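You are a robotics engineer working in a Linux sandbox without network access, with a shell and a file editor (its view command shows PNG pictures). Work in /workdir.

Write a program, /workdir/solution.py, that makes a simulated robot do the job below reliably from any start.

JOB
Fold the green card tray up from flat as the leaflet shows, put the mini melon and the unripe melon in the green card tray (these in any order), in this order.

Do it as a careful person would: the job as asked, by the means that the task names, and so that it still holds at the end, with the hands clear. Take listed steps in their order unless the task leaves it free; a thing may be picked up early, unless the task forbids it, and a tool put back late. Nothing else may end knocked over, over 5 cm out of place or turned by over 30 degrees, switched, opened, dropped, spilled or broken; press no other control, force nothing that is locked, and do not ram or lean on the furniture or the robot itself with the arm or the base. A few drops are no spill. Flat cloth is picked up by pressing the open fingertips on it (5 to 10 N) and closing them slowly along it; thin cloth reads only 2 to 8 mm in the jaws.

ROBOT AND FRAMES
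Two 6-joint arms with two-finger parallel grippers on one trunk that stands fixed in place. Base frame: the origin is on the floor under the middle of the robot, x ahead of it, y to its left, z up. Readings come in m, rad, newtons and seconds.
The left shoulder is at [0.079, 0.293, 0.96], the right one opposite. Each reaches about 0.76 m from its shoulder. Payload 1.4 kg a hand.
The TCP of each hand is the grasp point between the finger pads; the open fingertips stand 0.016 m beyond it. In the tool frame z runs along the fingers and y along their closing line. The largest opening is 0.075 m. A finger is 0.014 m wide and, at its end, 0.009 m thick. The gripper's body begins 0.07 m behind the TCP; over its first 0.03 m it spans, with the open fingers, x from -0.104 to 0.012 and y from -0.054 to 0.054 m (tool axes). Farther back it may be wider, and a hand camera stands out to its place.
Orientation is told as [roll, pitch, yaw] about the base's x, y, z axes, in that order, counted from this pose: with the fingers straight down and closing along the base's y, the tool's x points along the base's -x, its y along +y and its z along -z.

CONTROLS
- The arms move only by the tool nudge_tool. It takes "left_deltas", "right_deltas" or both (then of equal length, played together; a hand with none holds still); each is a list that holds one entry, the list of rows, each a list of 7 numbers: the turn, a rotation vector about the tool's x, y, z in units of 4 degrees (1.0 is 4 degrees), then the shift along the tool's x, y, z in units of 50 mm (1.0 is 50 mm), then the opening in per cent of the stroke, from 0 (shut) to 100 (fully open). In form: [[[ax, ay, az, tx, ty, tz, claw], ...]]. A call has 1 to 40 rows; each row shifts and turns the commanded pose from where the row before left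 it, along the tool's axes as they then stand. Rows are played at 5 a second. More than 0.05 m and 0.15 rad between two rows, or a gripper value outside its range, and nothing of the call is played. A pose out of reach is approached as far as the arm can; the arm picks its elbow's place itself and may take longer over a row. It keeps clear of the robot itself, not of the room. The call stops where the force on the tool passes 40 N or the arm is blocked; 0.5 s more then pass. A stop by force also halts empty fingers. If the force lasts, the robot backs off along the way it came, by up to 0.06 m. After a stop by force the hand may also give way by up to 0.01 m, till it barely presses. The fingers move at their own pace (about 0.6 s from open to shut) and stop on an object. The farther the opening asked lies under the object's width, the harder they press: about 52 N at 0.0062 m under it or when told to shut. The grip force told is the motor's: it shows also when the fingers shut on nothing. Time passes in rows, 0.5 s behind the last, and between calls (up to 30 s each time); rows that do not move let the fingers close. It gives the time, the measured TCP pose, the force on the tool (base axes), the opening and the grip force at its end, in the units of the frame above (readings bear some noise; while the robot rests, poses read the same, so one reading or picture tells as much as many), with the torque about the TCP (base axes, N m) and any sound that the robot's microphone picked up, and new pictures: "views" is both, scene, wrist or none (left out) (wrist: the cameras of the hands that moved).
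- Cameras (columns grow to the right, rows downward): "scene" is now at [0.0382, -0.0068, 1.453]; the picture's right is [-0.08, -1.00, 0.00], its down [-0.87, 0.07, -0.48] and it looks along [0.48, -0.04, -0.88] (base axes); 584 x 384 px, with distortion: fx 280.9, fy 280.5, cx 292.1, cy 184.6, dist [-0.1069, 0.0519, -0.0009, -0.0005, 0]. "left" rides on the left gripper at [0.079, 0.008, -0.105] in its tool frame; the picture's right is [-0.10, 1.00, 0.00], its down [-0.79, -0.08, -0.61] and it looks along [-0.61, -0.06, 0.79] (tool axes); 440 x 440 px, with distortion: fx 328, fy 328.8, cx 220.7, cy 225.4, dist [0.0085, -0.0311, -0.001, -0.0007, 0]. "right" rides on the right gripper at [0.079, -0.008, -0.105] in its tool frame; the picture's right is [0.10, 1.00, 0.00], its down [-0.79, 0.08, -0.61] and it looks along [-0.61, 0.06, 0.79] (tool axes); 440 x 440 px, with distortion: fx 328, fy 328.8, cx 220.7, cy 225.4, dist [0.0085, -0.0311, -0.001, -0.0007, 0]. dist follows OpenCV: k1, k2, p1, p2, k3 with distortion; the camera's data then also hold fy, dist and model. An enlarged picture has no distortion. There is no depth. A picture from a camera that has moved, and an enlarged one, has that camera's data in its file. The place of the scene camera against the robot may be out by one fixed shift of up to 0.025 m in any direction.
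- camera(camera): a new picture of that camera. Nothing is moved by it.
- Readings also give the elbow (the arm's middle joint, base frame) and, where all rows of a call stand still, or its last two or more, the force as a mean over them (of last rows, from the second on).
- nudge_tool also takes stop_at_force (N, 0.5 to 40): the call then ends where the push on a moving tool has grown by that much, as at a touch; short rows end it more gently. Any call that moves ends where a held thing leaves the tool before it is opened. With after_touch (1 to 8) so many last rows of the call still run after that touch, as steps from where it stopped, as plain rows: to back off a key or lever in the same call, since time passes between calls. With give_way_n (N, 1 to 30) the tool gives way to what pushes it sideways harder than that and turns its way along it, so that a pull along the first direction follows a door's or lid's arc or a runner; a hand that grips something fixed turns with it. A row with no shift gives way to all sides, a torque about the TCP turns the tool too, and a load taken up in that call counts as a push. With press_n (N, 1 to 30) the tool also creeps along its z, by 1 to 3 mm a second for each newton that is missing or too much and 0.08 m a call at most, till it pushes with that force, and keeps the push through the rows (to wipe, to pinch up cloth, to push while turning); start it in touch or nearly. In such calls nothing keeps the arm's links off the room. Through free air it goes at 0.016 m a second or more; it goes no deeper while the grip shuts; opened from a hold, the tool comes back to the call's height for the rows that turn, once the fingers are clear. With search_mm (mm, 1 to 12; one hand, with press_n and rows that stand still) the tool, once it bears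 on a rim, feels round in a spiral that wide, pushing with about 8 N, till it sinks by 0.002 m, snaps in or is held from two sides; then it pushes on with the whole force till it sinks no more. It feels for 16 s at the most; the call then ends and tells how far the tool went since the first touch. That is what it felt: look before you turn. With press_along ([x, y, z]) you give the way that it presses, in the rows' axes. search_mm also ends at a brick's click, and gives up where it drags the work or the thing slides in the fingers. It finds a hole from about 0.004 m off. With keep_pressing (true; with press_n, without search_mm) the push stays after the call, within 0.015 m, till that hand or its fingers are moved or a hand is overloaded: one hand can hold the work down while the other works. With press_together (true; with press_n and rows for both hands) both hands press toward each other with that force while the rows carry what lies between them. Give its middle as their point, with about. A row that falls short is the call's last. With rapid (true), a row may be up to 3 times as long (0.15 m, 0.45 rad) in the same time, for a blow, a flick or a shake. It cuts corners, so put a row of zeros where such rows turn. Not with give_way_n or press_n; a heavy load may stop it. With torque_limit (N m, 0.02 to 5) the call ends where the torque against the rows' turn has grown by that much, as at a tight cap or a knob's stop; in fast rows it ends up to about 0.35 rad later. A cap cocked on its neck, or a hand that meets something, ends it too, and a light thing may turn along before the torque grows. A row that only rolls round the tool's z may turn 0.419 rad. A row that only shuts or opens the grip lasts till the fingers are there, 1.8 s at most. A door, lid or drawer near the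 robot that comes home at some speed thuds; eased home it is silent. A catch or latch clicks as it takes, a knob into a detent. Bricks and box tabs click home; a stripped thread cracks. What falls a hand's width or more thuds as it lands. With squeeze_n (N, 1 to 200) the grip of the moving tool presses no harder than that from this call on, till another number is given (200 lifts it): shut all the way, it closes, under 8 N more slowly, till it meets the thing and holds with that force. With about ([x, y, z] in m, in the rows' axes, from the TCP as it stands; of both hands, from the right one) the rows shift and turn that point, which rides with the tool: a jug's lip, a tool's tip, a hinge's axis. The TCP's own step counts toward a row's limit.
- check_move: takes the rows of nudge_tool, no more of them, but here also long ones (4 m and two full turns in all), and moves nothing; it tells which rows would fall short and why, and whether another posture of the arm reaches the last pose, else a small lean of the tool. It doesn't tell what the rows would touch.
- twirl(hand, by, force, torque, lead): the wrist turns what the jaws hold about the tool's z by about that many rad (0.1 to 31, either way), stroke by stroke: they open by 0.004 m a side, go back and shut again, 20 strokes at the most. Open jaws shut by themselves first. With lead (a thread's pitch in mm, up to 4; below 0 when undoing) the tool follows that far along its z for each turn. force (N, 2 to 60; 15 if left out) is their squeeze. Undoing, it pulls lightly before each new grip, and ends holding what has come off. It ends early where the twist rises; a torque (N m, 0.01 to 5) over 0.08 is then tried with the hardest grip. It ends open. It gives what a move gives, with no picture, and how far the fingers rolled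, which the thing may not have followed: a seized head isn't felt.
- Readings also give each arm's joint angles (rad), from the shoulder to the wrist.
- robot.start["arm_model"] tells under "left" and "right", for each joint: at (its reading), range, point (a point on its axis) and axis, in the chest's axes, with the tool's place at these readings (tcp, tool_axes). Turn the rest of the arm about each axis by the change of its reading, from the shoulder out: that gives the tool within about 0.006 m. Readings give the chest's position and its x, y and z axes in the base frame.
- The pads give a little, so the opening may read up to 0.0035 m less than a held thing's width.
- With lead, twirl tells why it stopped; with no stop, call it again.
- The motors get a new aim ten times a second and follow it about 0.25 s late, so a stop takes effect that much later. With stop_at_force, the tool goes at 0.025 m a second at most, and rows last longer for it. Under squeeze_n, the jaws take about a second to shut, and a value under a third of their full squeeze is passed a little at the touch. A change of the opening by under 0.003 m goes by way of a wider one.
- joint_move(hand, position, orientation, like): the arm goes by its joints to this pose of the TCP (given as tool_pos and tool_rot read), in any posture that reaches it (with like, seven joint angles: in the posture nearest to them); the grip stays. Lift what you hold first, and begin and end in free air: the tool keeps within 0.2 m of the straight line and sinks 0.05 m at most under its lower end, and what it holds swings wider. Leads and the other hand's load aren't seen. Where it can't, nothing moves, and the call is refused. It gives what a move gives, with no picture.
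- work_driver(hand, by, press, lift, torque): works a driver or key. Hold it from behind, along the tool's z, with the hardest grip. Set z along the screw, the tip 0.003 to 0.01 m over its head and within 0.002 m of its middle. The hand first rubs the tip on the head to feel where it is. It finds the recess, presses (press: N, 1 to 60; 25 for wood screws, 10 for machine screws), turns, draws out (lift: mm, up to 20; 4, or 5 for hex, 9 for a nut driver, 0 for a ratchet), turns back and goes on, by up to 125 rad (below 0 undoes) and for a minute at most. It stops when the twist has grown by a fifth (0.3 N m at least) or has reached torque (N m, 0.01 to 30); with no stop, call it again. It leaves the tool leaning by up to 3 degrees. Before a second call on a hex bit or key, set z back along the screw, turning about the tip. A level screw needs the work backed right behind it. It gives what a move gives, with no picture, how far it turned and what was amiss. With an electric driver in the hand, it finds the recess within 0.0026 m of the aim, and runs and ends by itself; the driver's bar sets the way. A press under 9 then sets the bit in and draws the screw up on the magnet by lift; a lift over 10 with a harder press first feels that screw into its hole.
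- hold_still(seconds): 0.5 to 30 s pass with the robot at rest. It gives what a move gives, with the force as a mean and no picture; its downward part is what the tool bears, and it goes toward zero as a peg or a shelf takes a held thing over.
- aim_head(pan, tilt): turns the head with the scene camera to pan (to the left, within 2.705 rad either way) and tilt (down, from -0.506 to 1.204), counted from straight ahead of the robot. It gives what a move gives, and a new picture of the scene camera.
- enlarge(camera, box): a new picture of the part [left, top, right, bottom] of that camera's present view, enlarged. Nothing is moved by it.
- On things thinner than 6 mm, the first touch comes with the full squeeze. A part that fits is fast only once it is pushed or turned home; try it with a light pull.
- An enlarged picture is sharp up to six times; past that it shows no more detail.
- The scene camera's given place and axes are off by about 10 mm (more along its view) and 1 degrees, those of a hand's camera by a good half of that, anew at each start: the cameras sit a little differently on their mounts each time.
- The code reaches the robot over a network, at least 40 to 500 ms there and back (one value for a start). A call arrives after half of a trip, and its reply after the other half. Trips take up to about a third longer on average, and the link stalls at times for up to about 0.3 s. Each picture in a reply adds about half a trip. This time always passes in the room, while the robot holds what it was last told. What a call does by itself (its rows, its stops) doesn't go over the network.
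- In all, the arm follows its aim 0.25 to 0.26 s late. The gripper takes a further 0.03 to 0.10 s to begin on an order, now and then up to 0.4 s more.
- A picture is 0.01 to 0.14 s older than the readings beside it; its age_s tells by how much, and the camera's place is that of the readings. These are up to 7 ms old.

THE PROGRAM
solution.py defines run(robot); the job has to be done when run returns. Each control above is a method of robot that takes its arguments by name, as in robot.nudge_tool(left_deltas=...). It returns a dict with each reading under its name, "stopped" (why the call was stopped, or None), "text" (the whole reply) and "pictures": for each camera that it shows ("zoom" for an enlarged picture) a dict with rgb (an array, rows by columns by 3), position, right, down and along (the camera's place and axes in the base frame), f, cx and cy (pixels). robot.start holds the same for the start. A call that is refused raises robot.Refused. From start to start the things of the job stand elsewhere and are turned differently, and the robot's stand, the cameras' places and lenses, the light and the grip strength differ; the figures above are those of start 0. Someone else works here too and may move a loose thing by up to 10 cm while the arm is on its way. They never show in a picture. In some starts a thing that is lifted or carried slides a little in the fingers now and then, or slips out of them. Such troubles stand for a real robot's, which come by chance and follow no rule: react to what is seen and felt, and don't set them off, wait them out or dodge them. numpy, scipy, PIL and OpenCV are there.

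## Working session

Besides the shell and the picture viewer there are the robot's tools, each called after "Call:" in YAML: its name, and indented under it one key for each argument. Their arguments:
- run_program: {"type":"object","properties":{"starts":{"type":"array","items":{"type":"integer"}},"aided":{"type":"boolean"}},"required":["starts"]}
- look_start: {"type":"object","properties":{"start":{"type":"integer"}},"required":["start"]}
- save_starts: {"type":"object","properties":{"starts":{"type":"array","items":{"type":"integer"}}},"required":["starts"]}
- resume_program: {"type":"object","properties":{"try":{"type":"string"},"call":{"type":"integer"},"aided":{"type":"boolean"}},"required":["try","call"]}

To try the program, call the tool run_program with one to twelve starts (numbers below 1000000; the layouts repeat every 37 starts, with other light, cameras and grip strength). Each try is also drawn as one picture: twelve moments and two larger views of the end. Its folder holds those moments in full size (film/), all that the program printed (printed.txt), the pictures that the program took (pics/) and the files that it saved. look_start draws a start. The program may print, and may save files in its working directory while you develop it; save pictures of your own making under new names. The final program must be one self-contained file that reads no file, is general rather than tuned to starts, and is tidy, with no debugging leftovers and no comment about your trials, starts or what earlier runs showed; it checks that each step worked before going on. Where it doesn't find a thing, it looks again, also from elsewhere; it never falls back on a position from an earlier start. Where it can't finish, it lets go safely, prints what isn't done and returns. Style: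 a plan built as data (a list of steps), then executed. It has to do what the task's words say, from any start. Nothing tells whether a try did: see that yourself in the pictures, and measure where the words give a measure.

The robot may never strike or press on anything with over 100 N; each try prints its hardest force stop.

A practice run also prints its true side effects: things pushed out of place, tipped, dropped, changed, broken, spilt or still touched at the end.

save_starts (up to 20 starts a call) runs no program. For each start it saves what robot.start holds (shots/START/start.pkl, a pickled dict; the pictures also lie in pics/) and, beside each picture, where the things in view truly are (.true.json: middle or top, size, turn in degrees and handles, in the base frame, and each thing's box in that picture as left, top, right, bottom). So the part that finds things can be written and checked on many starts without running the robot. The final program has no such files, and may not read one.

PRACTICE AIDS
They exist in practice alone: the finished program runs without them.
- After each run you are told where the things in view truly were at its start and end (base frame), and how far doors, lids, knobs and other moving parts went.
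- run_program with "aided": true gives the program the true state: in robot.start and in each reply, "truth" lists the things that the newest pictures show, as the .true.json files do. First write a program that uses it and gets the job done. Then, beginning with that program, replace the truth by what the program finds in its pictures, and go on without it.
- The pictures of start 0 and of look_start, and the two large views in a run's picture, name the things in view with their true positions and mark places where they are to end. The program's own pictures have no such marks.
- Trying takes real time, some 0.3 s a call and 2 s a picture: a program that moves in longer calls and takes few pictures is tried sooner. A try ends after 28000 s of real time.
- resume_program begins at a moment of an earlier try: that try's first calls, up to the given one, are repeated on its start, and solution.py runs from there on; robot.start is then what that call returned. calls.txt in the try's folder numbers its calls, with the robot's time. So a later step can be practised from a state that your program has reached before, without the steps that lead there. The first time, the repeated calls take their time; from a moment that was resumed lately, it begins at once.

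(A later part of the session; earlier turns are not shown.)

```bash
cd /workdir; cat src/f_steps.py
```

```text
# ------------------------------------------------------------------ doing the steps

DRAG_FORCE, FOLD_FORCES, RIM_FORCE = 10, (16, 24), 18
LIGHT_SQUEEZE, MELON_SQUEEZE, FULL_SQUEEZE = 14, 22, 200
TAB_SQUEEZES, TAB_DEPTHS, TAB_FORCE = (14, 8, 5, 11, 8, 6), (0.008, 0.013, 0.018), 22
GRASP_DEPTHS = [(0, 0), (0.005, 0), (0.01, 0), (0.004, 0.008), (0.008, 0.008), (0.004, 0.015), (0.008, 0.015), (0.008, 0.022), (0.012, 0.022)]
CREASE_SECONDS, LOOKOUT, LAY_REACH, HOPELESS = 8, 0.15, 0.535, 7
SPACINGS = (0.022, 0.004, -0.012, -0.036)  # between the card and other things; below zero they are nudged a little
LEAST_SPACING = {Melon: 0.004, Rest: -0.012, Leaflet: -0.036}
ALL_WAYS = unit(np.array([way for way in product((-1, 0, 1), (-1, 0, 1), (0, 1)) if any(way)]))
PARKED = {arm: np.array([swing, -0.05, 1.45, 1.4, np.pi / 2, 0.0]) for arm, swing in zip(ARMS, (-0.4, 0.05))}


class Moved(StepFailed):
    """A thing is no longer where the stroke was planned for."""


def parked(arm, swing=None):
    """A pose high up and out of the way. The right arm stays in front of its shoulder: the table may end at a wall there."""
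    return chain(arm, PARKED[arm] if swing is None else np.array([swing, *PARKED[arm][1:]]), FULL_OPENING)[0]


class Job:
    """What is known of the table, and the actions of which the steps are made."""

    def __init__(self, robot):
        self.rig = Rig(robot)
        self.eyes = Eyes(self.rig)
        self.tray, self.leaflet, self.rest, self.table, self.melons = None, None, None, None, {}
        self.holder, self.hold_force, self.held, self.cornered = None, 0, None, False
        self.clicks, self.pried = Counter(), set()  # by end; the creases at whose edge a lift has been tried
        self.tried, self.spurned = [], []  # the tool's axes in this try at a step, and in the tries that went wrong

    def obstacles(self, *but):
        things = self.leaflet, self.rest, *self.melons.values()
        return [thing for thing in things if thing and not any(thing is other for other in but)]

    # ---- looking

    def sweep(self, arm, swings=(0.05, 0.4, 0.75)):
        """A hand's views of the table from high above it, and its poses for them."""
        views, poses = [], []
        for swing in swings:
            self.travel(arm, parked(arm, swing))
            views.append(self.eyes.hand(arm))
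            poses.append(self.rig.pose(arm))
        self.travel(arm, parked(arm))
        return views, poses

    def park(self, arms=ARMS):
        for arm in sorted(arms, key=lambda arm: -self.rig.pose(arm).tip[2]):
            if length(self.rig.pose(arm).p - parked(arm).p) > 0.02 and not self.holds(arm):
                self.travel(arm, parked(arm))

    def survey(self):
        """Finds the tray, the table, the leaflet, the melons and their rest."""
        for arm in ARMS:
            self.rise(arm, 0.12)
        self.park()
        for swings in ((0.05, 0.4, 0.75), (0.2, 0.55, 0.9)):
            arms, hands = zip(*((arm, view) for arm in ARMS for view in self.eyes.learn_mount(arm, *self.sweep(arm, swings))))
            if seen := self.eyes.calibrate(arms, hands):
                break
        else:
            raise StepFailed("the flat tray is not seen")
        views = [self.eyes.scene(), *seen.views[1:]]
        self.tray, self.leaflet, self.table = seen.tray, find_leaflet(views), find_table(views, seen.tray)
        if len(self.note_melons(views)) == 2:
            self.rest = Rest.under(*self.melons.values())

    def inland(self, point):
        """How far a point lies within the part of the table that is known to be there."""
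        return cv2.pointPolygonTest(self.table, numbers(point[:2]), True)

    def note_melons(self, views):
        """Notes each melon as the surest of these views shows it, and tells which were seen well.
        One that is half hidden by a wall of the tray seems to lie farther off; that counts only for want of better."""
        sights = sorted(((share / (0.005 + view.doubt[3] * length(melon.centre - view.position)), name, melon, view) for view in views
                         for name, (melon, share) in find_melons(view).items()), key=lambda sight: sight[0])
        clear = {name: melon for _, name, melon, view in sights if not self.tray.hides(melon.centre, view.position)}
        self.melons = {name: melon for _, name, melon, _ in sights} | self.melons | clear
        return set(clear)

    def find_melon(self, name):
        """Looks for a melon with the arms out of the way: by the scene camera, then by each hand."""
        self.melons.pop(name, None)
        self.park()
        for views in (lambda: [self.eyes.scene()], *(lambda arm=arm: self.sweep(arm)[0] for arm in ARMS)):
            if name in self.note_melons(views()):
                return
        if name not in self.melons:
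            raise StepFailed(f"the {name} is not seen")

    def inspect(self, creases=()):
        """Looks the tray over with both hands off it."""
        self.let_go()
        self.park()
        self.look(ARMS, [*creases, *self.tray.loose_creases()])

    def look(self, arms, creases=(), search=False, twice=False):
        """Brings the tray up to date; gives how far these hands truly are from where they read."""
        seen = self.eyes.sight(self.tray, arms, creases, search, twice)
        if seen.share < 0.4:
            raise StepFailed("the tray is not seen clearly")
        self.tray = seen.tray
        return [view.error[:3] for view in seen.views[1:]]

    def lookout(self, arm, pose):
        """The pose above this one from which the hand's camera sees the most, as far as the other arm leaves room."""
        way = raised(arm, joints_for(arm, pose), TABLE + LOOKOUT)
        rooms = self.room_at(arm, np.array(way), FULL_OPENING)
        clear = [*(rooms[2:] > min(rooms[:2][-1] - 0.001, 0.012)), False]
        return chain(arm, way[min(1 + clear.index(False), len(way) - 1)], FULL_OPENING)[0]

    def line_up(self, posture, stroke_of):
        """Looks at the tray from above a stroke, and fits the posture to where the hand sees it."""
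        arm, planned = posture.arm, self.tray
        lookout = self.lookout(arm, posture.pose(0))
        if self.held:
            self.travel(arm, lookout.opened(0.0), 0.13)
        else:
            self.travel(arm, lookout)
        error, = self.look([arm])
        if self.tray.distance_to(planned) > 0.02 or np.abs(self.tray.numbers() - planned.numbers())[3:].max() > 0.25:
            raise Moved("the tray is not as it was")
        if not self.held:
            self.rig.move(arm, [lookout.opened(float(posture.pose(0).opening))] * 2)
        return replace(posture, shift=posture.shift - error, path=stroke_of(self.tray).path)

    def look_back(self, arm, creases=(), search=False):
        """Looks at the tray from above the place where a hand has just worked."""
        self.travel(arm, self.lookout(arm, self.rig.pose(arm)).opened(self.rig.told[arm].opening))
        self.look([arm], creases, search)

    # ---- getting about

    def room_at(self, arm, q, opening):
        """An arm's least gap, at each of these joint angles, to the other arm and the things that stand about."""
        balls = arm_balls(arm, q, opening)
        return np.minimum(gap_between(balls, self.rig.balls(OTHER[arm])) - 0.022, room_in_scene(balls, self.obstacles()))

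    def room_over_tray(self, arm, q, opening):
        return self.tray.room_for(arm_balls(arm, q, opening)).min(-1) - 0.01 if self.tray else np.ones(q.shape[:-1])

    def way_out(self, arm, q, opening):
        """Joint angles on the way from a tight spot into free air, each step the one that gains the most room."""
        way, best = [q], -np.inf
        while len(way) < 14:
            options = joints_for(arm, chain(arm, way[-1])[0].shifted(0.015 * ALL_WAYS))
            options = np.vstack([options, way[-1] + 0.04 * np.eye(6)[:3], way[-1] - 0.04 * np.eye(6)[:3]])
            options = options[joint_room(options) >= min(joint_room(q), 0.03)]
            merit = sum(-np.exp(-room(arm, options, opening) / 0.01) for room in (self.room_at, self.room_over_tray))
            if not len(options) or merit.max() <= best or best > -0.003:
                break
            way.append(options[merit.argmax()])
            best = merit.max()
        return way

    def travel(self, arm, goal, least_height=0.0):
        """Brings a hand through free air to a pose, by the first of several ways that keeps clear of everything."""
        rig = self.rig
        rig.resettle(arm)
        start, best, most = rig.told[arm], None, -np.inf
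        opening = max(rig.pose(arm).opening, goal.opening)
        ends = rig.joints(arm), joints_for(arm, goal)
        if joint_room(ends[1]) < -0.02:
            raise StepFailed(f"a pose is out of the {arm} arm's reach")
        if self.leaflet and self.leaflet.room_for(arm_balls(arm, ends[1], goal.opening)).min() < 0:
            raise StepFailed(f"the leaflet is in the {arm} hand's way")
        enough = min(0.015, *self.room_at(arm, np.array(ends), opening) - 0.002)
        for tight, share, height in product((False, True), (0, 0.5, 1), (least_height, 0.16, 0.23, 0.3)):
            if not share and height == least_height:
                exits = [self.way_out(arm, q, opening) if tight else [q] for q in ends]
            out, back = (way[:-1] + raised(arm, way[-1], TABLE + height) for way in exits)
            middle = (out[-1] + back[-1]) / 2
            across = [out[-1], *([middle + share * (PARKED[arm] - middle)] if share else []), back[-1]]
            way = joint_way([*out[:-1], *across, *back[-2::-1]])
            room = min(self.room_at(arm, way, opening).min(), self.room_over_tray(arm, joint_way(across), opening).min())
            if room > most:
                best, most = way, room
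            if room >= enough:
                break
        if most < min(enough, 0.002):
            self.note(f"NOWAY {most:.3f} {enough:.3f} {self.room_at(arm, np.array(ends), opening)} {np.round(ends, 2).tolist()} {rig.joints(OTHER[arm]).round(2)}", arm)
            raise StepFailed(f"the {arm} arm has no clear way")
        openings = np.linspace(start.opening, goal.opening, len(best))
        rig.move(arm, [chain(arm, q, opening)[0] for q, opening in zip(best[1:-1], openings[1:])] + [goal])
        if rig.astray(arm) and length(rig.pose(arm).p - goal.p) < 0.04:
            rig.resettle(arm)
            rig.move(arm, [goal])
        if not rig.arrives(arm, goal, 0.015):
            raise StepFailed(f"the {arm} hand did not get where it was sent")

    def descend(self, arm, goal):
        """From a lookout, straight down to a pose."""
        way = raised(arm, joints_for(arm, goal), self.rig.told[arm].tip[2] - 0.03)
        if joint_room(way[0]) < -0.02:
            raise StepFailed(f"a pose is out of the {arm} arm's reach")
        self.rig.move(arm, [chain(arm, q, goal.opening)[0] for q in way[::-1]])
        if not self.rig.arrives(arm, goal, 0.012):
            raise StepFailed(f"the {arm} hand did not get down to its place")

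    def rise(self, arm, by):
        """Straight up, as far as the other arm leaves room."""
        pose, opening = self.rig.pose(arm), self.rig.told[arm].opening
        way = np.array(raised(arm, self.rig.joints(arm), pose.tip[2] + by))
        gaps = gap_between(arm_balls(arm, way, opening), self.rig.balls(OTHER[arm]))
        count = [*(gaps[1:] > min(gaps[0], ARM_GAP - 0.01)), False].index(False)
        self.rig.move(arm, [chain(arm, q, opening)[0] for q in way[1:count + 1]], step=0.02)

    def make_way(self, arm, poses, gap=0.1):
        """Takes the other arm off if it is near one of these poses of a hand, or the way up from them."""
        other = OTHER[arm]
        way = np.array([q for pose in poses for q in raised(arm, joints_for(arm, pose), TABLE + LOOKOUT)])
        if gap_between(arm_balls(arm, way, FULL_OPENING), self.rig.balls(other)).min() < gap:
            self.park([other])

    def let_go(self):
        if arm := self.holder:
            self.make_way(arm, [self.rig.pose(arm)], 0.07)
            self.holder = None
            self.rise(arm, 0.09)

    def back_off(self):
        """After trouble: frees both hands, the upper one first, and takes them out of the way, but for one with a melon."""
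        rig, self.holder = self.rig, None
        arms = sorted(ARMS, key=lambda arm: -rig.pose(arm).tip[2])
        for arm in arms:
            pose = rig.pose(arm)
            rig.told[arm] = pose.opened(0.0 if self.holds(arm) else min(pose.opening + 0.015 * (pose.opening > 0.001), FULL_OPENING))
            rig.unsure.add(arm)
            with suppress(StepFailed):
                rig.move(arm, [rig.told[arm]] * 2)
                self.rise(arm, TABLE + 0.12 - pose.tip[2])
        for arm in arms * 2:
            with suppress(StepFailed):
                self.park([arm])

    # ---- a place at which the arms can work

    def effort(self, steps, tray, limit=np.inf):
        """The cost of doing the steps in turn, beginning with this tray, the first counting most; it gives up above the limit."""
        total = 0.0
        for number, step in enumerate(steps):
            stroke = step.stroke(tray)
            rising = tray.folded({crease: max(tray.angles[crease], np.radians(50)) for crease in step.result if crease[0] == "wall"})
            barred = catches(rising) or step.swings and not self.may_stand(step.after(tray), tray)
            cost = HOPELESS if barred else min(plan_hold(step.hold(tray, stroke.trays), stroke, self.obstacles())[0], HOPELESS)
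            total += cost ** 2 / (1 + number)
            if total > limit:
                break
            tray = tray if barred and step.swings else step.after(tray)
        return total

    def may_stand(self, goal, start=None, spacing=SPACINGS[0]):
        """Whether the middle of the floor lies where there is surely table, and the card keeps this gap to all things on its way there."""
        if any(self.inland(goal.at(end * 0.1, side * 0.03)) < 0 for end, side in product(SIDES, SIDES)) or catches(goal):
            return False
        rim = self.tray.local(MODEL.place(MODEL.frames(self.tray), slice(None, None, 5))[0])
        places = [(start or self.tray).toward(goal, share) for share in np.linspace(0, 1, 6)]
        rims = np.pad([place.at(0, 0) + rim @ turn(UP * place.yaw).T for place in places], ((0, 0), (0, 0), (0, 1)))
        rooms = ((thing.room_for(rims).min(1), max(spacing, LEAST_SPACING[type(thing)])) for thing in self.obstacles())
        return all(room.min() >= min(room[0], least) - 0.003 for room, least in rooms)

    def handles(self):
        return [side for side in SIDES if self.tray.degrees("wall", side) > 70]

    def places_around(self, spins=(0,), fineness=1):
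        grid = np.arange(-0.18, 0.19, 0.03) / fineness
        return [self.tray.shifted((x, y), np.radians(spin) / fineness) for x, y, spin in product(grid, grid, spins)]

    def better_place(self, steps, spacing):
< truncated lines 273-409 >
...       """Where no table is felt the fingertips go lower; if its edge then was in their way, the tray is slid from it."""
        posture, on_table = self.set_before(self.get_set(step))
        posture = posture if on_table else posture.shifted(-UP * 0.006)
        rig, arm, lead, start = self.rig, posture.arm, posture.path[0].lead, posture.pose(0)
        rig.move(arm, [pushing(arm, start.shifted(-lead * before), lead * push - UP * down)
                       for before, push, down in [(0.009, 1, 2), (0.004, 3, 2), (0, 5, 3), (0, 8, 3), (0, 10, 3), (0, 10, 1)]])
        beyond = lead @ (rig.pose(arm).tip - start.tip)
        self.note(f"at edge {beyond * 1e3:.0f} dz {posture.shift[2] * 1e3:.0f} {on_table}", arm)
        if beyond < 0.02:
            self.tray = step.after(self.tray)
            rig.move(arm, posture.shifted(lead * max(beyond - 0.002, 0)).aims())
            self.note("lifted", arm)
        here = Pose(rig.pose(arm).p, posture.R)
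        self.pried.update(step.result)
        self.withdraw(step, arm, [here.shifted(UP * 0.004), here.shifted(UP * 0.012 - lead * 0.036)])
        if not on_table and not step.done(self):
            places = (self.tray.shifted(lead * by) for by in (0.035, -0.03))
            if goal := next(filter(self.may_stand, places), None):
                self.drag(goal)

    def swing(self, step):
        if self.may_stand(step.after(self.tray)):
            posture = self.push_through(step)
            self.withdraw(step, posture.arm, [posture.pose(-1).shifted(UP * up - posture.path[-1].lead * 0.02) for up in (0.003, 0.03)])

    def fold_wall(self, step):
        """The wall is taken on until its ears bear on the flaps, and held there so that the crease takes a set.
        What the hand trails by past upright is made up; a wall that has stood before is pressed harder."""
        force, last = FOLD_FORCES[int(max(self.tray.degrees(*crease) for crease in step.result) > 60)], -SPARE_WAYPOINTS - 1
        posture = self.push_through(step, SPARE_WAYPOINTS + 5)
        rig, arm, out = self.rig, posture.arm, -posture.path[0].lead
        posture = posture.shifted(-out * np.clip((rig.pose(arm).tip - posture.pose(last - 5).tip) @ out - 0.002, 0, 0.012))
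        rig.move(arm, posture.aims()[last - 4:last + 1])
        while last < -1 and rig.load(arm) < force:
            last += 1
            rig.move(arm, [posture.aims()[last]])
        self.note(f"pushed {last}", arm)
        rig.wait(CREASE_SECONDS)
        self.withdraw(step, arm, [posture.pose(last).shifted(UP * up + out * off) for up, off in ((0.015, 0.012), (0.035, 0.035), (0.06, 0.05))])

    def half_fold_wall(self, step):
        posture = self.push_through(step)
        out = -posture.path[0].lead
        self.withdraw(step, posture.arm, [posture.pose(-1).shifted(UP * up + out * off) for up, off in ((0.012, 0.012), (0.035, 0.035))])

    def turn_ear(self, step):
        posture = self.push_through(step)
        self.rig.wait(CREASE_SECONDS)
        inward = posture.path[-1].lead
        self.withdraw(step, posture.arm, [posture.pose(index) for index in range(len(posture.path) - 1, -1, -2) if posture.path[index].lead @ inward > 0])

    def nudge(self, step):
        """What the hand trails by is made up."""
        posture = self.push_through(step)
        arm, lead = posture.arm, posture.path[0].lead
        trail = (posture.pose(-1).tip - self.rig.pose(arm).tip) @ lead
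        self.rig.move(arm, [posture.aims()[-1].shifted(lead * np.clip(trail - 0.004, 0, 0.012))] * 2, step=0.005)
        self.note(f"pushed on {trail * 1e3:.0f}", arm)
        self.withdraw(step, arm, [posture.pose(0).shifted(-lead * 0.012)])

    def raise_flap(self, step):
        posture = self.push_through(step)
        self.rig.wait(CREASE_SECONDS)
        out = -posture.path[0].lead
        self.withdraw(step, posture.arm, [posture.pose(-1).shifted(UP * up + out * off) for up, off in ((0.01, 0.04), (0.035, 0.06))])

    def roll_flap(self, step):
        """Rolls the inner wall down. Then the holding hand lets go, so that the tray can settle between the jaws."""
        rig, out = self.rig, self.tray.way(step.end, 0)
        afresh = self.tray.degrees("inner", step.end) < ROLLED_BEFORE
        posture = self.push_through(step, squeeze_n=FULL_SQUEEZE if afresh else LIGHT_SQUEEZE)
        arm, last, holder, self.holder = posture.arm, posture.pose(-1), self.holder, None
        rig.play(holder, [rig.told[holder].shifted(UP * 0.02)], step=0.007)
        self.seat_tabs(step.end, arm, last.shifted(out * (last.opening - 0.008) / 2).opened(0.0))
        home, here = self.clicks[step.end] > 0, rig.pose(arm).p
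        clear = Pose(here, last.R, 0.035) if home else Pose(here + out * 0.008, last.R, FULL_OPENING)
        rig.move(arm, [clear] * 4, squeeze_n=FULL_SQUEEZE)
        rig.move(arm, [clear.shifted(UP * 0.07)], step=0.015)
        self.look_back(arm, () if home else step.creases())
        if self.tray.closed(step.end):
            self.press_rim(step.end, arm, Pose(np.array([*here[:2], last.p[2] + TABLE + OUTER + CARD - last.tip[2] + posture.shift[2]]), last.R))
        if self.tray.closed(step.end) and not self.clicks[step.end]:
            self.look_back(arm, step.creases(), search=True)

    def seat_tabs(self, end, arm, shut):
        """A hard pinch lifts the tabs over the floor and brings them above their slots; a light one, slid down, draws
        them in. The slots are narrow, so this is tried with several squeezes, till the tabs click."""
        rig, before, inward = self.rig, self.rig.clicks - self.clicks[end], self.tray.way(-end, 0)
        higher = shut.shifted(UP * 0.003)
        for attempt, squeeze in enumerate(TAB_SQUEEZES):
            rig.play(arm, [higher.shifted(inward * 0.004 * (not attempt))] * 2 + [higher] * 3, squeeze_n=FULL_SQUEEZE)
            self.note("pinched", arm)
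            if rig.pose(arm).opening > 0.018:
                return
            for depth in TAB_DEPTHS:
                stopped = rig.play(arm, [rig.told[arm]] * 3 + [shut.shifted(-UP * depth)] * 3, step=0.003, squeeze_n=squeeze)
                self.note("pressed", arm)
                self.clicks[end] = rig.clicks - before
                if self.clicks[end] >= 2:
                    return
                if stopped or rig.load(arm) > TAB_FORCE:
                    break
            rig.play(arm, [Pose(rig.pose(arm).p, shut.R, 0.018)] * 3 + [shut.opened(0.018)] * 2)

    def press_rim(self, end, arm, rim):
        """Presses on the top of an end wall, over its inner side, to drive its tabs all the way down."""
        rig, before, rim = self.rig, self.rig.clicks, rim.shifted(self.tray.way(-end * 0.004, 0))
        above = rim.shifted(UP * 0.024)
        rig.move(arm, [rig.told[arm].opened(0.0)] * 3)
        self.descend(arm, above)
        rig.play(arm, [rim, *[pushing(arm, rim, -UP * RIM_FORCE)] * 4], step=0.006)
        self.note("pressed rim", arm)
        rig.move(arm, [above], step=0.012)
        self.rise(arm, 0.05)
        self.clicks[end] += rig.clicks - before

    # ---- the melons

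    def holds(self, arm):
        """Whether a hand has a melon in its jaws."""
        if self.held and self.rig.pose(self.held.arm).opening < 0.035:
            self.held = None
        return bool(self.held) and self.held.arm == arm

    def carries(self, name):
        return any(map(self.holds, ARMS)) and self.held.name == name

    def in_tray(self, name):
        return name in self.melons and (np.abs(self.tray.local(self.melons[name].centre)) < [HALF_LENGTH - 0.02, HALF_WIDTH - 0.012, 0.055]).all()

    def from_melon_arm(self, point):
        """How far a point is from the shoulder that is nearest to the melons."""
        spot = self.rest.at(0, 0) if self.rest else point
        return length((point - min(ARM_BASE.values(), key=lambda base: length(base - spot)))[:2])

    def bring_tray(self, _):
        """Slides the folded tray to where the arm that takes the melons reaches all of its floor."""
        places = sorted(self.places_around(), key=lambda place: max(self.from_melon_arm(place.at(0, 0)), LAY_REACH - 0.025) + 0.3 * place.distance_to(self.tray))
        self.drag(next(filter(self.may_stand, places), self.tray))

    def way_to_roll(self, name):
        """The way in which a melon that is too far for a sure grip comes nearer by rolling, but not off its rest."""
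        if not (melon := self.melons.get(name)) or self.in_tray(name):
            return None
        way = min((heading(melon.yaw + side * np.pi / 2) for side in SIDES), key=lambda way: melon.shifted(way * 0.06).beyond_reach())
        gain = melon.beyond_reach() - melon.shifted(way * 0.06).beyond_reach()
        at_edge = self.rest and self.rest.bears(melon) and (self.rest.at(0, 0) - melon.centre) @ way < -0.028
        return None if at_edge or melon.beyond_reach() < -gain / 5 else way

    def look_closely(self, name, arm, within, retreat):
        """Looks at a melon with the hand's camera, and gives how far that shifts it; if it is not about where it was, the hand goes back."""
        planned = self.melons[name]
        seen = min((melon for melon, _ in find_melons(self.eyes.hand(arm)).values()), key=lambda melon: length(melon.centre - planned.centre), default=None)
        if not seen or length(seen.centre - planned.centre) > within:
            self.rig.move(arm, [retreat], step=0.015)
            raise Moved(f"the {name} is not where it was")
        self.melons[name] = seen
        return seen.centre - planned.centre

    def plan_at(self, name, makers, arms, like=None):
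        """The best of some strokes at a melon, where the hand's readings would have it; best with the tool's axes like these.
        If there is none, the arm may pass closer to the leaflet."""
        def choice(arm, maker):
            stroke = maker(melon.shifted(-self.eyes.hand_error(arm)), arm).unlike(self.spurned)
            return arm, stroke if like is None else stroke.tolled(lambda R: 5 * squared_turn(R, like))

        melon = self.melons[name]
        ground = Ground(melon.centre[2] - self.eyes.hand_error(arms[0])[2] - 0.031)
        for give in (0.0, 0.014):
            obstacles = [ground, self.tray, replace(self.leaflet, give=give), *self.obstacles(melon, self.rest, self.leaflet)]
            posture = plan_alone([choice(arm, maker) for arm in arms for maker in makers], obstacles)[1]
            if posture and (like is None or squared_turn(posture.R, like) < 0.5):
                return posture
        return None

    def roll_melon(self, step):
        """Rolls a far melon a little nearer; the next rail of the rest stops it."""
        rig, name = self.rig, step.melon
        self.let_go()
        self.find_melon(name)
        if (way := self.way_to_roll(name)) is None:
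            return
        makers = [partial(melon_roll, way=way, over=over) for over in (0.02, 0.014, 0.008, 0.002)]
        if not (posture := self.plan_at(name, makers, ARMS)):
            raise StepFailed(f"no hand can reach over the {name}")
        arm, lookout = posture.arm, posture.pose(0)
        self.travel(arm, lookout, 0.28)
        self.look_closely(name, arm, 0.05, lookout)
        posture = self.plan_at(name, makers, [arm], posture.R) or posture
        rig.move(arm, [lookout.opened(0.0)] * 3 + [posture.pose(1)], step=0.015)
        rig.move(arm, posture.aims()[1:], step=0.005)
        self.note("rolled", arm)
        rig.move(arm, [posture.pose(-1).shifted(UP * 0.03)], step=0.012)
        self.travel(arm, parked(arm), 0.28)
        self.find_melon(name)

    def pick_melon(self, step):
        """Closes in on a melon in stages, looking at it anew at each."""
        rig, name = self.rig, step.melon
        self.let_go()
        self.find_melon(name)
        if self.in_tray(name):
            return
        makers = [partial(melon_grasp, short=short, back=back) for short, back in GRASP_DEPTHS]
        if not (posture := self.plan_at(name, makers, ARMS)):
            raise StepFailed(f"no hand can reach the {name}")
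        arm, self.tried = posture.arm, [posture.R]
        self.travel(arm, posture.pose(0))
        for stage in (1, 2, 3):
            self.look_closely(name, arm, 0.06 / stage, posture.pose(0))
            posture = self.plan_at(name, makers, [arm], posture.R) or posture
            lag, free = rig.told[arm].p - rig.pose(arm).p, rig.load(arm)
            rig.move(arm, [posture.pose(index).shifted(lag) for index in (stage - 1, stage)], step=0.013 - 0.003 * stage)
            self.note(f"stage {stage} lag {(lag * 1e3).round()} now {((posture.pose(stage).p - rig.pose(arm).p) @ posture.R * 1e3).round()}", arm)
        if length(posture.pose(3).p - rig.pose(arm).p) > 0.011:
            rig.move(arm, [posture.pose(1)], step=0.01)
            raise StepFailed(f"the fingers did not get round the {name}")
        if rig.load(arm) > free + 4:
            lag = lag + UP * 0.008
            rig.move(arm, [posture.pose(3).shifted(lag)])
        grip = posture.pose(-1).shifted(lag)
        rig.move(arm, [grip], step=0.002)
        rig.move(arm, [grip.opened(0.0)] * 5, squeeze_n=MELON_SQUEEZE)
        melon = self.melons.pop(name)
        axis, offset = heading(melon.yaw) @ posture.R, (melon.centre - self.eyes.hand_error(arm) - posture.pose(-1).p) @ posture.R
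        self.held = Held(name, arm, rig.pose(arm).opening, offset * [1, 0, 1], np.arctan(axis[2] / axis[0]))
        self.note("gripped", arm)
        self.rise(arm, 0.05)
        self.note("risen", arm)
        if not self.holds(arm):
            raise StepFailed(f"the {name} is not in the jaws")

    def lay_melon(self, step):
        """Sets the held melon down on the tray's floor, and looks whether it lies there."""
        rig, held, arm = self.rig, self.held, self.held.arm
        others = [melon for name, melon in self.melons.items() if self.in_tray(name)]
        makers = [partial(melon_lay, held=held, spin=spin, others=others) for spin in np.arange(18) * np.pi / 9]
        (_, posture), maker = min(((plan_alone([(arm, maker(self.tray))], self.obstacles()), maker) for maker in makers),
                                  key=lambda option: option[0][0])
        if posture is None:
            raise StepFailed("the hand cannot get into the tray")
        self.make_way(arm, posture.ends())
        posture = self.line_up(posture, maker)
        pose = posture.pose(-1)
        self.descend(arm, pose.shifted(UP * 0.03).opened(0.0))
        height = rig.touch_down(arm, pose.opened(0.0), 0.023)
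        posture = posture.shifted(UP * ((height or rig.pose(arm).p[2]) - pose.p[2]))
        self.note(f"laid {posture.shift[2] * 1e3:.0f}", arm)
        pose = posture.pose(-1)
        rig.move(arm, [pose.opened(0.0)] + [pose.opened(held.width + more) for more in (0.004, 0.008, 0.014)], squeeze_n=FULL_SQUEEZE)
        self.held = None
        rig.move(arm, [posture.pose(0)], step=0.012)
        self.look_back(arm)
        self.find_melon(held.name)
```

```bash
cd /workdir; sed -n 270,412p src/f_steps.py
```

```text
        return [self.tray.shifted((x, y), np.radians(spin) / fineness) for x, y, spin in product(grid, grid, spins)]

    def better_place(self, steps, spacing):
        """If the arms cannot do the first of these steps well where the tray is, a better place for all of them.
        If they cannot do it at all, and no place is found, the search is made finer."""
        tray, goal = self.tray, None
        if (first := self.effort(steps[:1], tray)) < 2.7 ** 2:
            return None
        least = self.effort(steps, tray) - 3
        handy = PLACE_FOR_ENDS if len(self.handles()) == 2 else PLACE_FOR_WALLS
        for fineness in (1, 2.5):
            places = sorted(self.places_around(range(-70, 71, 10) if self.handles() else [0], fineness),
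                            key=lambda place: place.distance_to(handy) + 0.5 * place.distance_to(tray))
            allowed = (place for place in places if self.may_stand(place, spacing=spacing))
            better = (place for place in islice(allowed, 120) if self.effort(steps[:1], place) < first - 1)
            for place in islice(better, 20):
                toll = 20 * place.distance_to(tray)
                if (effort := self.effort(steps, place, least - toll) + toll) < least:
                    least, goal = effort, place
            if goal or first < HOPELESS ** 2:
                break
        return goal

    def make_room(self, steps):
        """Slides the tray to a better place, if need be. Where a step cannot be done otherwise, a flat blank is first noted
        as cornered, so that it is made narrower; then the card may come ever closer to the things about it."""
        for spacing in SPACINGS:
            if (goal := self.better_place(steps, spacing)) or not steps[0].needed or self.effort(steps[:1], self.tray) < HOPELESS ** 2:
                break
            if not self.cornered and not self.handles():
                self.cornered = True
                raise Moved("the blank has no room for this step")
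        for tolerance in (0, 0.02, 0.03, 0.04):
            if goal and self.tray.distance_to(goal) > tolerance:
                self.drag(goal)

    def drag(self, goal):
        """Slides the tray to a place, or as far toward it as one arm can; a flat one only without turning."""
        rig, handles = self.rig, self.handles()
        goal = goal if handles else replace(goal, yaw=self.tray.yaw)
        if self.tray.distance_to(goal) < 0.015:
            return
        self.let_go()
        for share in (1, 0.6, 0.3):
            near = self.tray.toward(goal, share)
            makers = [partial(wall_carry, goal=near, side=side) for side in handles] or [partial(floor_drag, goal=near)]
            (_, posture), maker = min(((plan_alone([(arm, maker(self.tray)) for arm in ARMS], self.obstacles()), maker) for maker in makers),
                                      key=lambda option: option[0][0])
            if posture:
                break
        else:
            raise StepFailed("no arm can slide the tray")
        self.make_way(posture.arm, posture.ends())
        arm, posture = posture.arm, self.line_up(posture, maker)
        poses = [posture.pose(index) for index in range(len(posture.path))]
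        if handles:
            self.descend(arm, poses[0])
            rig.move(arm, [poses[0].opened(0.0)] * 3, squeeze_n=LIGHT_SQUEEZE)
            rig.move(arm, [pose.opened(0.0) for pose in poses], step=0.015)
            rig.move(arm, [poses[-1]] * 2, squeeze_n=FULL_SQUEEZE)
        else:
            self.descend(arm, poses[0].shifted(UP * 0.016))
            rig.move(arm, [poses[0].shifted(-UP * 0.002)], step=0.009)
            rig.play(arm, [pose.shifted(-UP * 0.002) for pose in [poses[0]] * 4 + poses], step=0.012,
                     press_n=DRAG_FORCE, press_along=numbers(-posture.R[2]))
            rig.unsure.add(arm)
        self.rise(arm, 0.04)
        self.tray = near
        self.look_back(arm, search=True)

    # ---- folding

    def beside_holder(self, stroke):
        """The cost of the free arm's best posture for a stroke, and that posture."""
        if not (postures := Postures(OTHER[self.holder], stroke, self.obstacles())):
            return np.inf, None
        cost, _, index = postures.best_beside(self.rig.pose(self.holder).tip[None], self.rig.balls(self.holder)[None], [0], ARM_GAP - 0.007)
        return cost, None if index is None else postures[index]

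    def cost_to_stay(self, holding, stroke):
        """The cost of a stroke if the holding hand stays as it is."""
        cramped = max(holding.margin - holding.room_for(self.rig.balls(self.holder)), 0)
        return self.beside_holder(stroke)[0] + holding.toll(self.rig.pose(self.holder).R) + 100 * cramped

    def get_set(self, step):
        """Sees that one hand holds the tray down for a step, and lines the other up above its stroke."""
        rig, stroke = self.rig, step.stroke(self.tray).unlike(self.spurned)
        holding = step.hold(self.tray, stroke.trays).unlike(self.spurned)
        cost, hold = plan_hold(holding, stroke, self.obstacles())
        if not self.holder or step.swings or not self.cost_to_stay(holding, stroke) < cost + 0.6:
            self.let_go()
            if hold is None:
                raise StepFailed("the arms cannot reach that part of the tray")
            self.tried = [hold.R]
            self.make_way(hold.arm, hold.ends())
            pose = replace(self.line_up(hold, lambda tray: step.hold(tray, [])), shift=hold.shift).pose(0)
            self.descend(hold.arm, pose.shifted(UP * 0.016))
            rig.move(hold.arm, [pose.shifted(-UP * 0.002)], step=0.009)
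            self.holder, self.hold_force = hold.arm, 0
        if step.hold_force != self.hold_force:
            rig.bear_down(self.holder, step.hold_force)
            self.hold_force = step.hold_force
        _, posture = self.beside_holder(step.stroke(self.tray).unlike(self.spurned))
        if posture is None:
            raise StepFailed("the free arm finds no posture for its stroke")
        self.tried = [posture.R]
        return self.line_up(posture, step.stroke)

    def set_before(self, posture):
        """Sets the fingertips a little before the start of a stroke. One that starts near the table is fitted
        to its felt height; gives that posture, and whether the table was felt."""
        first = posture.path[0]
        start = posture.pose(0).shifted(-first.lead * 0.014)
        if first.point[2] > TABLE + 0.005:
            self.descend(posture.arm, start)
            return posture, False
        self.descend(posture.arm, start.shifted(UP * 0.016))
        start = start.shifted(UP * (TABLE - first.point[2]))
        height = self.rig.touch_down(posture.arm, start, 0.009)
        return posture.shifted(UP * (height - start.p[2] if height else 0)), bool(height)

    def push_through(self, step, spare=0, **options):
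        """Runs a step's stroke, but for so many waypoints at its end."""
        posture, _ = self.set_before(self.get_set(step))
        arm, first, start = posture.arm, posture.path[0], posture.pose(0)
        run_up = [pushing(arm, start.shifted(first.lead * 0.014 * (t - 1)), first.force * t) for t in (0.33, 0.67)]
        self.tray = step.after(self.tray)
        self.rig.move(arm, run_up + posture.aims()[:len(posture.path) - spare], **options)
        self.note("pushed", arm)
        return posture

    def withdraw(self, step, arm, way):
        """Takes the hand off the card, and looks what has become of it."""
        self.rig.move(arm, way, step=0.015)
        self.look_back(arm, step.creases(), step.swings)
        if not step.done(self):
            self.pried.difference_update(step.result)

    def lift_edge(self, step):
        """Where no table is felt the fingertips go lower; if its edge then was in their way, the tray is slid from it."""
        posture, on_table = self.set_before(self.get_set(step))
        posture = posture if on_table else posture.shifted(-UP * 0.006)
        rig, arm, lead, start = self.rig, posture.arm, posture.path[0].lead, posture.pose(0)
```

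```bash
cd /workdir; cat src/g_run.py; cat src/b_tray.py; cat src/c_rig.py
```

```text
# ------------------------------------------------------------------ the plan

@dataclass(eq=False)
class Step:
    """One step: its action, the test that it is done, and for a fold its stroke, its hold and the angles it should leave.

    A step that is not needed only tidies up for the next, and is passed over when its tries are spent.
    """
    name: str
    action: Callable
    done: Callable
    stroke: Callable = None
    hold: Callable = None
    result: dict = field(default_factory=dict)
    also_moves: tuple = ()
    swings: bool = False
    hold_force: float = 18
    end: int = 0
    melon: str = ""
    tries: int = 4
    needed: bool = True

    def creases(self):
        return (*self.result, *self.also_moves)

    def after(self, tray):
        return swung(tray) if self.swings else tray.folded({crease: np.radians(angle) for crease, angle in self.result.items()})


WALL_NAMES, END_NAMES = {-1: "near", 1: "far"}, {-1: "left", 1: "right"}


def wall_steps(side, inland):
    wall, name = ("wall", side), f"the {WALL_NAMES[side]} long wall"
    lift = Step(f"lift {name}", Job.lift_edge, lambda job: job.tray.degrees(*wall) > (8 if wall in job.pried else 36), lambda tray: edge_lift(tray, wall, inland),
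                lambda tray, trays: wall_hold(tray, side, trays), {wall: 18}, hold_force=24, tries=6)
    fold = Step(f"fold {name}", Job.fold_wall, lambda job: job.tray.degrees(*wall) > 72, lambda tray: wall_fold(tray, side),
                lambda tray, trays: fold_hold(tray, side, trays), {wall: 86, ("ear", -1, side): -12, ("ear", 1, side): -12}, hold_force=24)
    return lift, [fold, replace(fold, name=f"crease {name} again", done=lambda job: job.tray.degrees(*wall) > 81, tries=2, needed=False)]


def end_steps(end, inland):
    """The steps that turn an end's ears in, and those that close the end over them."""
    outer, inner, name = ("outer", end), ("inner", end), f"the {END_NAMES[end]} end"
    walls, ears = [("wall", side) for side in SIDES], [("ear", end, side) for side in SIDES]

    def hold(tray, trays):
        return end_hold(tray, end, trays)

    def rolled(job):
        return job.tray.closed(end)

    def lifted(job):
        start, rising, *_ = job.tray.panels()[inner]
        return rolled(job) or (start + INNER * rising)[2] > TABLE + (0.01 if outer in job.pried else 0.035)

    def ear_steps(side):
        ear, wall, ear_name = ("ear", end, side), ("wall", side), f"the {WALL_NAMES[side]} ear of {name}"
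        turn_in = Step(f"turn in {ear_name}", Job.turn_ear, lambda job: rolled(job) or job.tray.degrees(*ear) > 70,
                       lambda tray: ear_turn(tray, end, side), hold, {ear: 87}, (wall,))
        return (turn_in,
                replace(turn_in, name=f"square {ear_name}", done=lambda job: rolled(job) or job.tray.degrees(*ear) > 81, tries=2, needed=False),
                Step(f"straighten the {WALL_NAMES[side]} long wall", Job.nudge, lambda job: rolled(job) or job.tray.degrees(*wall) > 84,
                     lambda tray: wall_nudge(tray, side), hold, {wall: 86}, tries=3, needed=False))

    turn_in, square, straighten = zip(*map(ear_steps, SIDES))
    roll = Step(f"roll the inner wall of {name} over", Job.roll_flap, rolled, lambda tray: flap_roll(tray, end, inland), hold,
                {outer: 90, inner: 180}, hold_force=15, end=end)
    return [turn_in[0], square[0], turn_in[1], square[1]], [
        *turn_in, *square, *straighten,
        Step(f"lift the flap of {name}", Job.lift_edge, lifted, lambda tray: edge_lift(tray, outer, inland), hold, {outer: 6, inner: 6}, hold_force=22, tries=6),
        Step(f"raise the outer wall of {name}", Job.raise_flap, lambda job: job.tray.degrees(*outer) > 24, lambda tray: flap_raise(tray, end),
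             hold, {outer: 50, inner: 10}, (*walls, *ears)),
        roll, replace(roll, name=f"seat the tabs of {name}", done=lambda job: job.clicks[end] >= 2, tries=2, needed=False)]


def melon_steps(name):
    return [Step(f"roll the {name} nearer", Job.roll_melon, lambda job: job.way_to_roll(name) is None, melon=name, needed=False),
            Step(f"pick up the {name}", Job.pick_melon, lambda job: job.in_tray(name) or job.carries(name), melon=name, tries=6),
            Step(f"lay the {name} in the tray", Job.lay_melon, lambda job: job.in_tray(name), melon=name, tries=6)]


def make_plan(job):
    """The stages in the leaflet's order. Within a stage, the first step that is not done is the next."""
    (lift_near, fold_near), (lift_far, fold_far) = (wall_steps(side, job.inland) for side in SIDES)
    (left_ears, close_left), (right_ears, close_right) = (end_steps(end, job.inland) for end in SIDES)
    nearest_first = sorted(MELONS, key=lambda name: job.from_melon_arm(job.melons[name].centre) if name in job.melons else np.inf)
    swing = Step("turn the blank aslant", Job.swing, lambda job: abs(np.degrees(job.tray.yaw) + 90) > 20 or lift_near.done(job),
                 blank_swing, pin_hold, also_moves=(("wall", 1),), swings=True, hold_force=7, tries=3, needed=False)
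    narrow = replace(fold_far[0], name="half raise the far long wall, to gain room", action=Job.half_fold_wall, stroke=lambda tray: half_fold(tray, 1),
                     done=lambda job: not job.cornered or job.tray.degrees("wall", 1) > 36, result={("wall", 1): 48}, tries=2, needed=False)
    return [("raise the long walls", [lift_far, swing, narrow, lift_near, *fold_near, *fold_far]),
            ("turn the ears in", [replace(step, tries=2, needed=False) for step in left_ears] + right_ears),
            ("close the right end", close_right),
            ("close the left end", close_left),
            ("bring the tray within reach", [Step("slide the tray nearer", Job.bring_tray, lambda job: job.from_melon_arm(job.tray.at(0, 0)) < LAY_REACH, tries=2, needed=False)]),
            ("put the melons in the tray", [step for name in nearest_first for step in melon_steps(name)])]


def do_stage(job, steps, later):
    """Works through a stage, and backs off, looks and tries again where a step goes wrong. At its end the tray is looked over."""
    tries, spurned = Counter(), defaultdict(list)

    def pending(steps):
        return [step for step in steps if not step.done(job) and (step.needed or tries[step] < step.tries)]

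    while pending(steps):
        step, *ahead = pending(steps) + pending(later) * bool(job.handles())
        if tries[step] >= step.tries:
            raise StepFailed(f"could not {step.name}")
        tries[step] += 1
        job.tried, job.spurned = [], spurned[step]
        try:
            if step.stroke:
                job.make_room([step, *(fold for fold in ahead if fold.stroke and (fold.needed or fold.swings))])
            job.begin(step)
            step.action(job, step)
            if step.stroke and not pending(steps):
                job.inspect()
            elif step.stroke and tries[step] >= 2 and not step.done(job):
                job.inspect(step.creases())
        except Moved as trouble:
            job.note(f"MOVED {trouble}", "left")
            tries[step] -= 0.75
        except StepFailed as trouble:
            print(f"Trouble in trying to {step.name}: {trouble}")
            spurned[step] += job.tried
            job.back_off()
            with suppress(StepFailed):
                job.look(ARMS, [*step.creases(), *job.tray.loose_creases()], twice=True)


def run(robot):
    job, plan = JOB(robot), [("the whole job", [])]
    try:
        job.survey()
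        plan = make_plan(job)
        while plan:
            do_stage(job, plan[0][1], [step for _, steps in plan[1:] for step in steps])
            plan.pop(0)
    except StepFailed as trouble:
        print(f"Stopped: {trouble}. Not done: {'; '.join(title for title, _ in plan)}.")
    job.back_off()
# ------------------------------------------------------------------ the tray
# Tray axes: u along its length, v across, h up. A side is -1 or +1 along u (an end) or v (a long wall).

CARD = 0.003
SIDES = (-1, 1)
HALF_LENGTH, HALF_WIDTH, EAR_HINGE = 0.1233, 0.069, 0.120
WALL, OUTER, STRIP, INNER = 0.0634, 0.063, 0.0068, 0.0595
EAR_OUTLINE = np.array([(0, 0.0025), (0.062, 0.0025), (0.062, 0.047), (0.039, 0.059), (0, 0.0617)])
KEPT_SHARE = 0.6  # of the angle to which a crease is held for a while
CREASES = ([("wall", s) for s in SIDES] + [("ear", e, s) for e in SIDES for s in SIDES]
           + [(name, e) for name in ("outer", "inner") for e in SIDES])


def rectangle(depth, half_width):
    return np.array([(0, -half_width), (depth, -half_width), (depth, half_width), (0, half_width)])


@dataclass
class Place:
    """Where a thing lies on the table, and the direction of its length."""
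    x: float
    y: float
    yaw: float

    def way(self, u, v, h=0.0):
        c, s = np.cos(self.yaw), np.sin(self.yaw)
        return np.array([c * u - s * v, s * u + c * v, h])

    def at(self, u, v, h=0.0):
        return self.way(u, v, h) + [self.x, self.y, TABLE]

    def local(self, points):
        return (points - self.at(0, 0)) @ turn(UP * self.yaw)

    def shifted(self, by, spin=0.0):
        return replace(self, x=self.x + by[0], y=self.y + by[1], yaw=self.yaw + spin)

    def toward(self, goal, share):
        return self.shifted(share * (goal.at(0, 0) - self.at(0, 0)), share * (goal.yaw - self.yaw))

    def distance_to(self, other):
        """About how far its corners lie from the other's."""
        return np.hypot(self.x - other.x, self.y - other.y) + 0.12 * abs(self.yaw - other.yaw)


@dataclass
class Tray(Place):
    """The tray, with the angle of each crease; "inner" is the sum of an end wall's two top creases."""
    angles: dict = field(default_factory=lambda: dict.fromkeys(CREASES, 0.0))

    @classmethod
    def of(cls, numbers):
        return cls(*numbers[:3], dict(zip(CREASES, numbers[3:])))

    def numbers(self):
        return np.array([self.x, self.y, self.yaw, *(self.angles[crease] for crease in CREASES)])

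    def folded(self, changes):
        return replace(self, angles={**self.angles, **changes})

    def degrees(self, *crease):
        return np.degrees(self.angles[crease])

    def closed(self, end):
        return self.degrees("outer", end) > 78 and self.degrees("inner", end) > 160

    def loose_creases(self):
        """The creases that have been bent and that no closed end locks."""
        open_ends = [end for end in SIDES if not self.closed(end)]
        creases = [("wall", side) for side in SIDES if len(open_ends) == 2] + [("ear", end, side) for end in open_ends for side in SIDES]
        flaps = [(name, end) for end in open_ends for name in ("outer", "inner") if self.degrees("outer", end) > 12]
        return [crease for crease in creases if abs(self.degrees(*crease)) > 8] + flaps

    def panels(self):
        """For each panel: a point on its hinge, the way away from the hinge, the way along it, and its outline."""
        found = {"floor": (self.at(-HALF_LENGTH, 0, CARD / 2), self.way(1, 0), self.way(0, 1),
                           rectangle(2 * HALF_LENGTH, HALF_WIDTH))}
        for s in SIDES:
            angle = self.angles["wall", s]
            rising, inward = self.way(0, s * np.cos(angle), np.sin(angle)), self.way(0, -s * np.sin(angle), np.cos(angle))
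            hinge = self.at(0, s * HALF_WIDTH, CARD / 2)
            found["wall", s] = hinge, rising, self.way(1, 0), rectangle(WALL, EAR_HINGE)
            for e in SIDES:
                angle = self.angles["ear", e, s]
                found["ear", e, s] = (hinge + self.way(e * EAR_HINGE, 0),
                                      self.way(e, 0) * np.cos(angle) + inward * np.sin(angle), rising, EAR_OUTLINE)
        for e in SIDES:
            hinge, angle = self.at(e * HALF_LENGTH, 0, CARD / 2), self.angles["outer", e]
            for name, depth, half in (("outer", OUTER, 0.0705), ("strip", STRIP, 0.0645), ("inner", INNER, 0.0645)):
                rising = self.way(e * np.cos(angle), 0, np.sin(angle))
                found[name, e] = hinge, rising, self.way(0, 1), rectangle(depth, half)
                hinge, angle = hinge + depth * rising, angle + self.angles["inner", e] / 2
        return found

    def corners(self):
        return np.vstack([hinge + outline @ [rising, along] for hinge, rising, along, outline in self.panels().values()])

    def room_for(self, balls, ignoring=()):
        """Each ball's gap to the nearest panel that is not ignored."""
        gaps = []
        for name, (hinge, rising, along, outline) in self.panels().items():
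            if name not in ignoring:
                local = (balls[..., :3] - hinge) @ np.column_stack([rising, along, np.cross(rising, along)])
                gaps.append(length(local - np.clip(local, [*outline.min(0), 0], [*outline.max(0), 0])))
        return np.min(gaps, 0) - balls[..., 3] - CARD / 2

    def hides(self, point, eye):
        return self.room_for(ball_row(point, point + 0.2 * unit(eye - point), 0.002, 50)).min() < 0


PLACE_FOR_WALLS, PLACE_FOR_ENDS = Tray(0.41, 0.08, np.radians(-55)), Tray(0.42, 0.03, np.radians(-80))  # where the arms work best


# ------------------------------------------------------------------ the robot

ROW_SHIFT, ROW_TURN, ROWS_A_CALL = 0.045, 0.135, 40


def numbers(values):
    return [float(value) for value in values]


class Rig:
    """The robot, its newest readings, and the pose that each hand was last told."""

    def __init__(self, robot):
        self.robot, self.reply, self.clicks = robot, robot.start, 0
        self.told = {arm: self.pose(arm) for arm in ARMS}
        self.unsure = set(ARMS)

    def pose(self, arm):
        R = Rotation.from_euler("xyz", self.reply[arm + "_tool_rot"]).as_matrix() @ TOOL_DOWN
        return Pose(np.array(self.reply[arm + "_tool_pos"]), R, self.reply[arm + "_gripper_width"])

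    def joints(self, arm):
        return np.delete(self.reply[arm + "_joint angles"], 2)

    def load(self, arm):
        """The upward force on a hand."""
        return self.reply[arm + "_wrist_force"][2]

    def balls(self, arm):
        return arm_balls(arm, self.joints(arm), self.pose(arm).opening)

    def all_balls(self):
        return np.vstack([self.balls(arm) for arm in ARMS])

    def call(self, control, **arguments):
        try:
            self.reply = {**self.reply, "stopped": None, "heard": "", **getattr(self.robot, control)(**arguments)}
        except self.robot.Refused as refusal:
            raise StepFailed(f"{control} was refused: {refusal}") from None
        self.clicks += str(self.reply["heard"]).count("click")
        return self.reply

    def play(self, arm, goals, step=ROW_SHIFT, **options):
        """Takes a hand through the poses in straight lines, and tells whether it was stopped."""
        poses = [self.told[arm]]
        for goal in goals:
            start = poses[-1]
            shift, spin = goal.p - start.p, turn_vector(start.R.T @ goal.R)
            count = int(np.ceil(max(np.linalg.norm(shift) / step, np.linalg.norm(spin) / ROW_TURN, 1)))
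            poses += [Pose(start.p + t * shift, start.R @ turn(t * spin), start.opening + t * (goal.opening - start.opening))
                      for t in np.arange(1, count + 1) / count]
        rows = [numbers([*turn_vector(a.R.T @ b.R) / np.radians(4), *a.R.T @ (b.p - a.p) / 0.05,
                         np.clip(100 * b.opening / FULL_OPENING, 0, 100)]) for a, b in zip(poses, poses[1:])]
        for first in range(0, len(rows), ROWS_A_CALL):
            if self.call("nudge_tool", **{arm + "_deltas": [rows[first:first + ROWS_A_CALL]]}, **options)["stopped"]:
                self.told[arm] = self.pose(arm).opened(poses[min(first + ROWS_A_CALL, len(rows))].opening)
                self.unsure.update(ARMS)
                return True
        self.told[arm] = poses[-1]
        return False

    def move(self, arm, goals, step=ROW_SHIFT, **options):
        """The same, for a way on which nothing should stop the hand."""
        if self.play(arm, goals, step, **options):
            raise StepFailed(f"the {arm} hand was stopped: {self.reply['stopped']}")

    def arrives(self, arm, goal, within):
        """Whether a hand is so near its goal; one that is not is given a moment more."""
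        if length(self.pose(arm).p - goal.p) > within:
            self.wait(1)
        return length(self.pose(arm).p - goal.p) <= within

    def astray(self, arm):
        """Whether a hand in free air is off its aim, as after rows that the robot left out."""
        pose, told = self.pose(arm), self.told[arm]
        return length(pose.p - told.p) > 0.008 or length(turn_vector(pose.R.T @ told.R)) > 0.05

    def resettle(self, arm):
        """After a stop or a press the robot's own aim for the hand is not known; this sets it anew, in free air."""
        if arm in self.unsure or self.astray(arm):
            self.told[arm] = pose = self.pose(arm).opened(self.told[arm].opening)
            with suppress(StepFailed):
                self.call("joint_move", hand=arm, position=numbers(pose.p), like=self.reply[arm + "_joint angles"],
                          orientation=numbers(Rotation.from_matrix(pose.R @ TOOL_DOWN).as_euler("xyz")))
                self.unsure.discard(arm)

    def touch_down(self, arm, pose, above):
        """Lowers a hand toward a pose and on, till it bears on something; gives the height of the touch, if any."""
        self.move(arm, [pose.shifted(UP * above)], step=0.01)
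        free = min(self.load(arm), 2.5)
        for depth in np.arange(0.008 - above, 0.016, 0.005):
            self.move(arm, [pose.shifted(-UP * depth)], step=0.005)
            if self.load(arm) > free + 4:
                return self.pose(arm).p[2] + 0.25 * (self.pose(arm).p[2] - self.told[arm].p[2] - 0.0015)
        return None

    def bear_down(self, arm, force):
        """A hand that touches presses straight down, by stages so as not to overshoot, and keeps on till it is moved."""
        for stage in (*np.arange(max(self.load(arm), 0) + 9, force - 3, 8), force):
            self.play(arm, [self.told[arm]] * 5, press_n=float(stage), keep_pressing=True, press_along=numbers(-self.told[arm].R[2]))
            self.told[arm] = self.pose(arm).opened(self.told[arm].opening)
        self.unsure.add(arm)

    def wait(self, seconds):
        self.call("hold_still", seconds=seconds)
```

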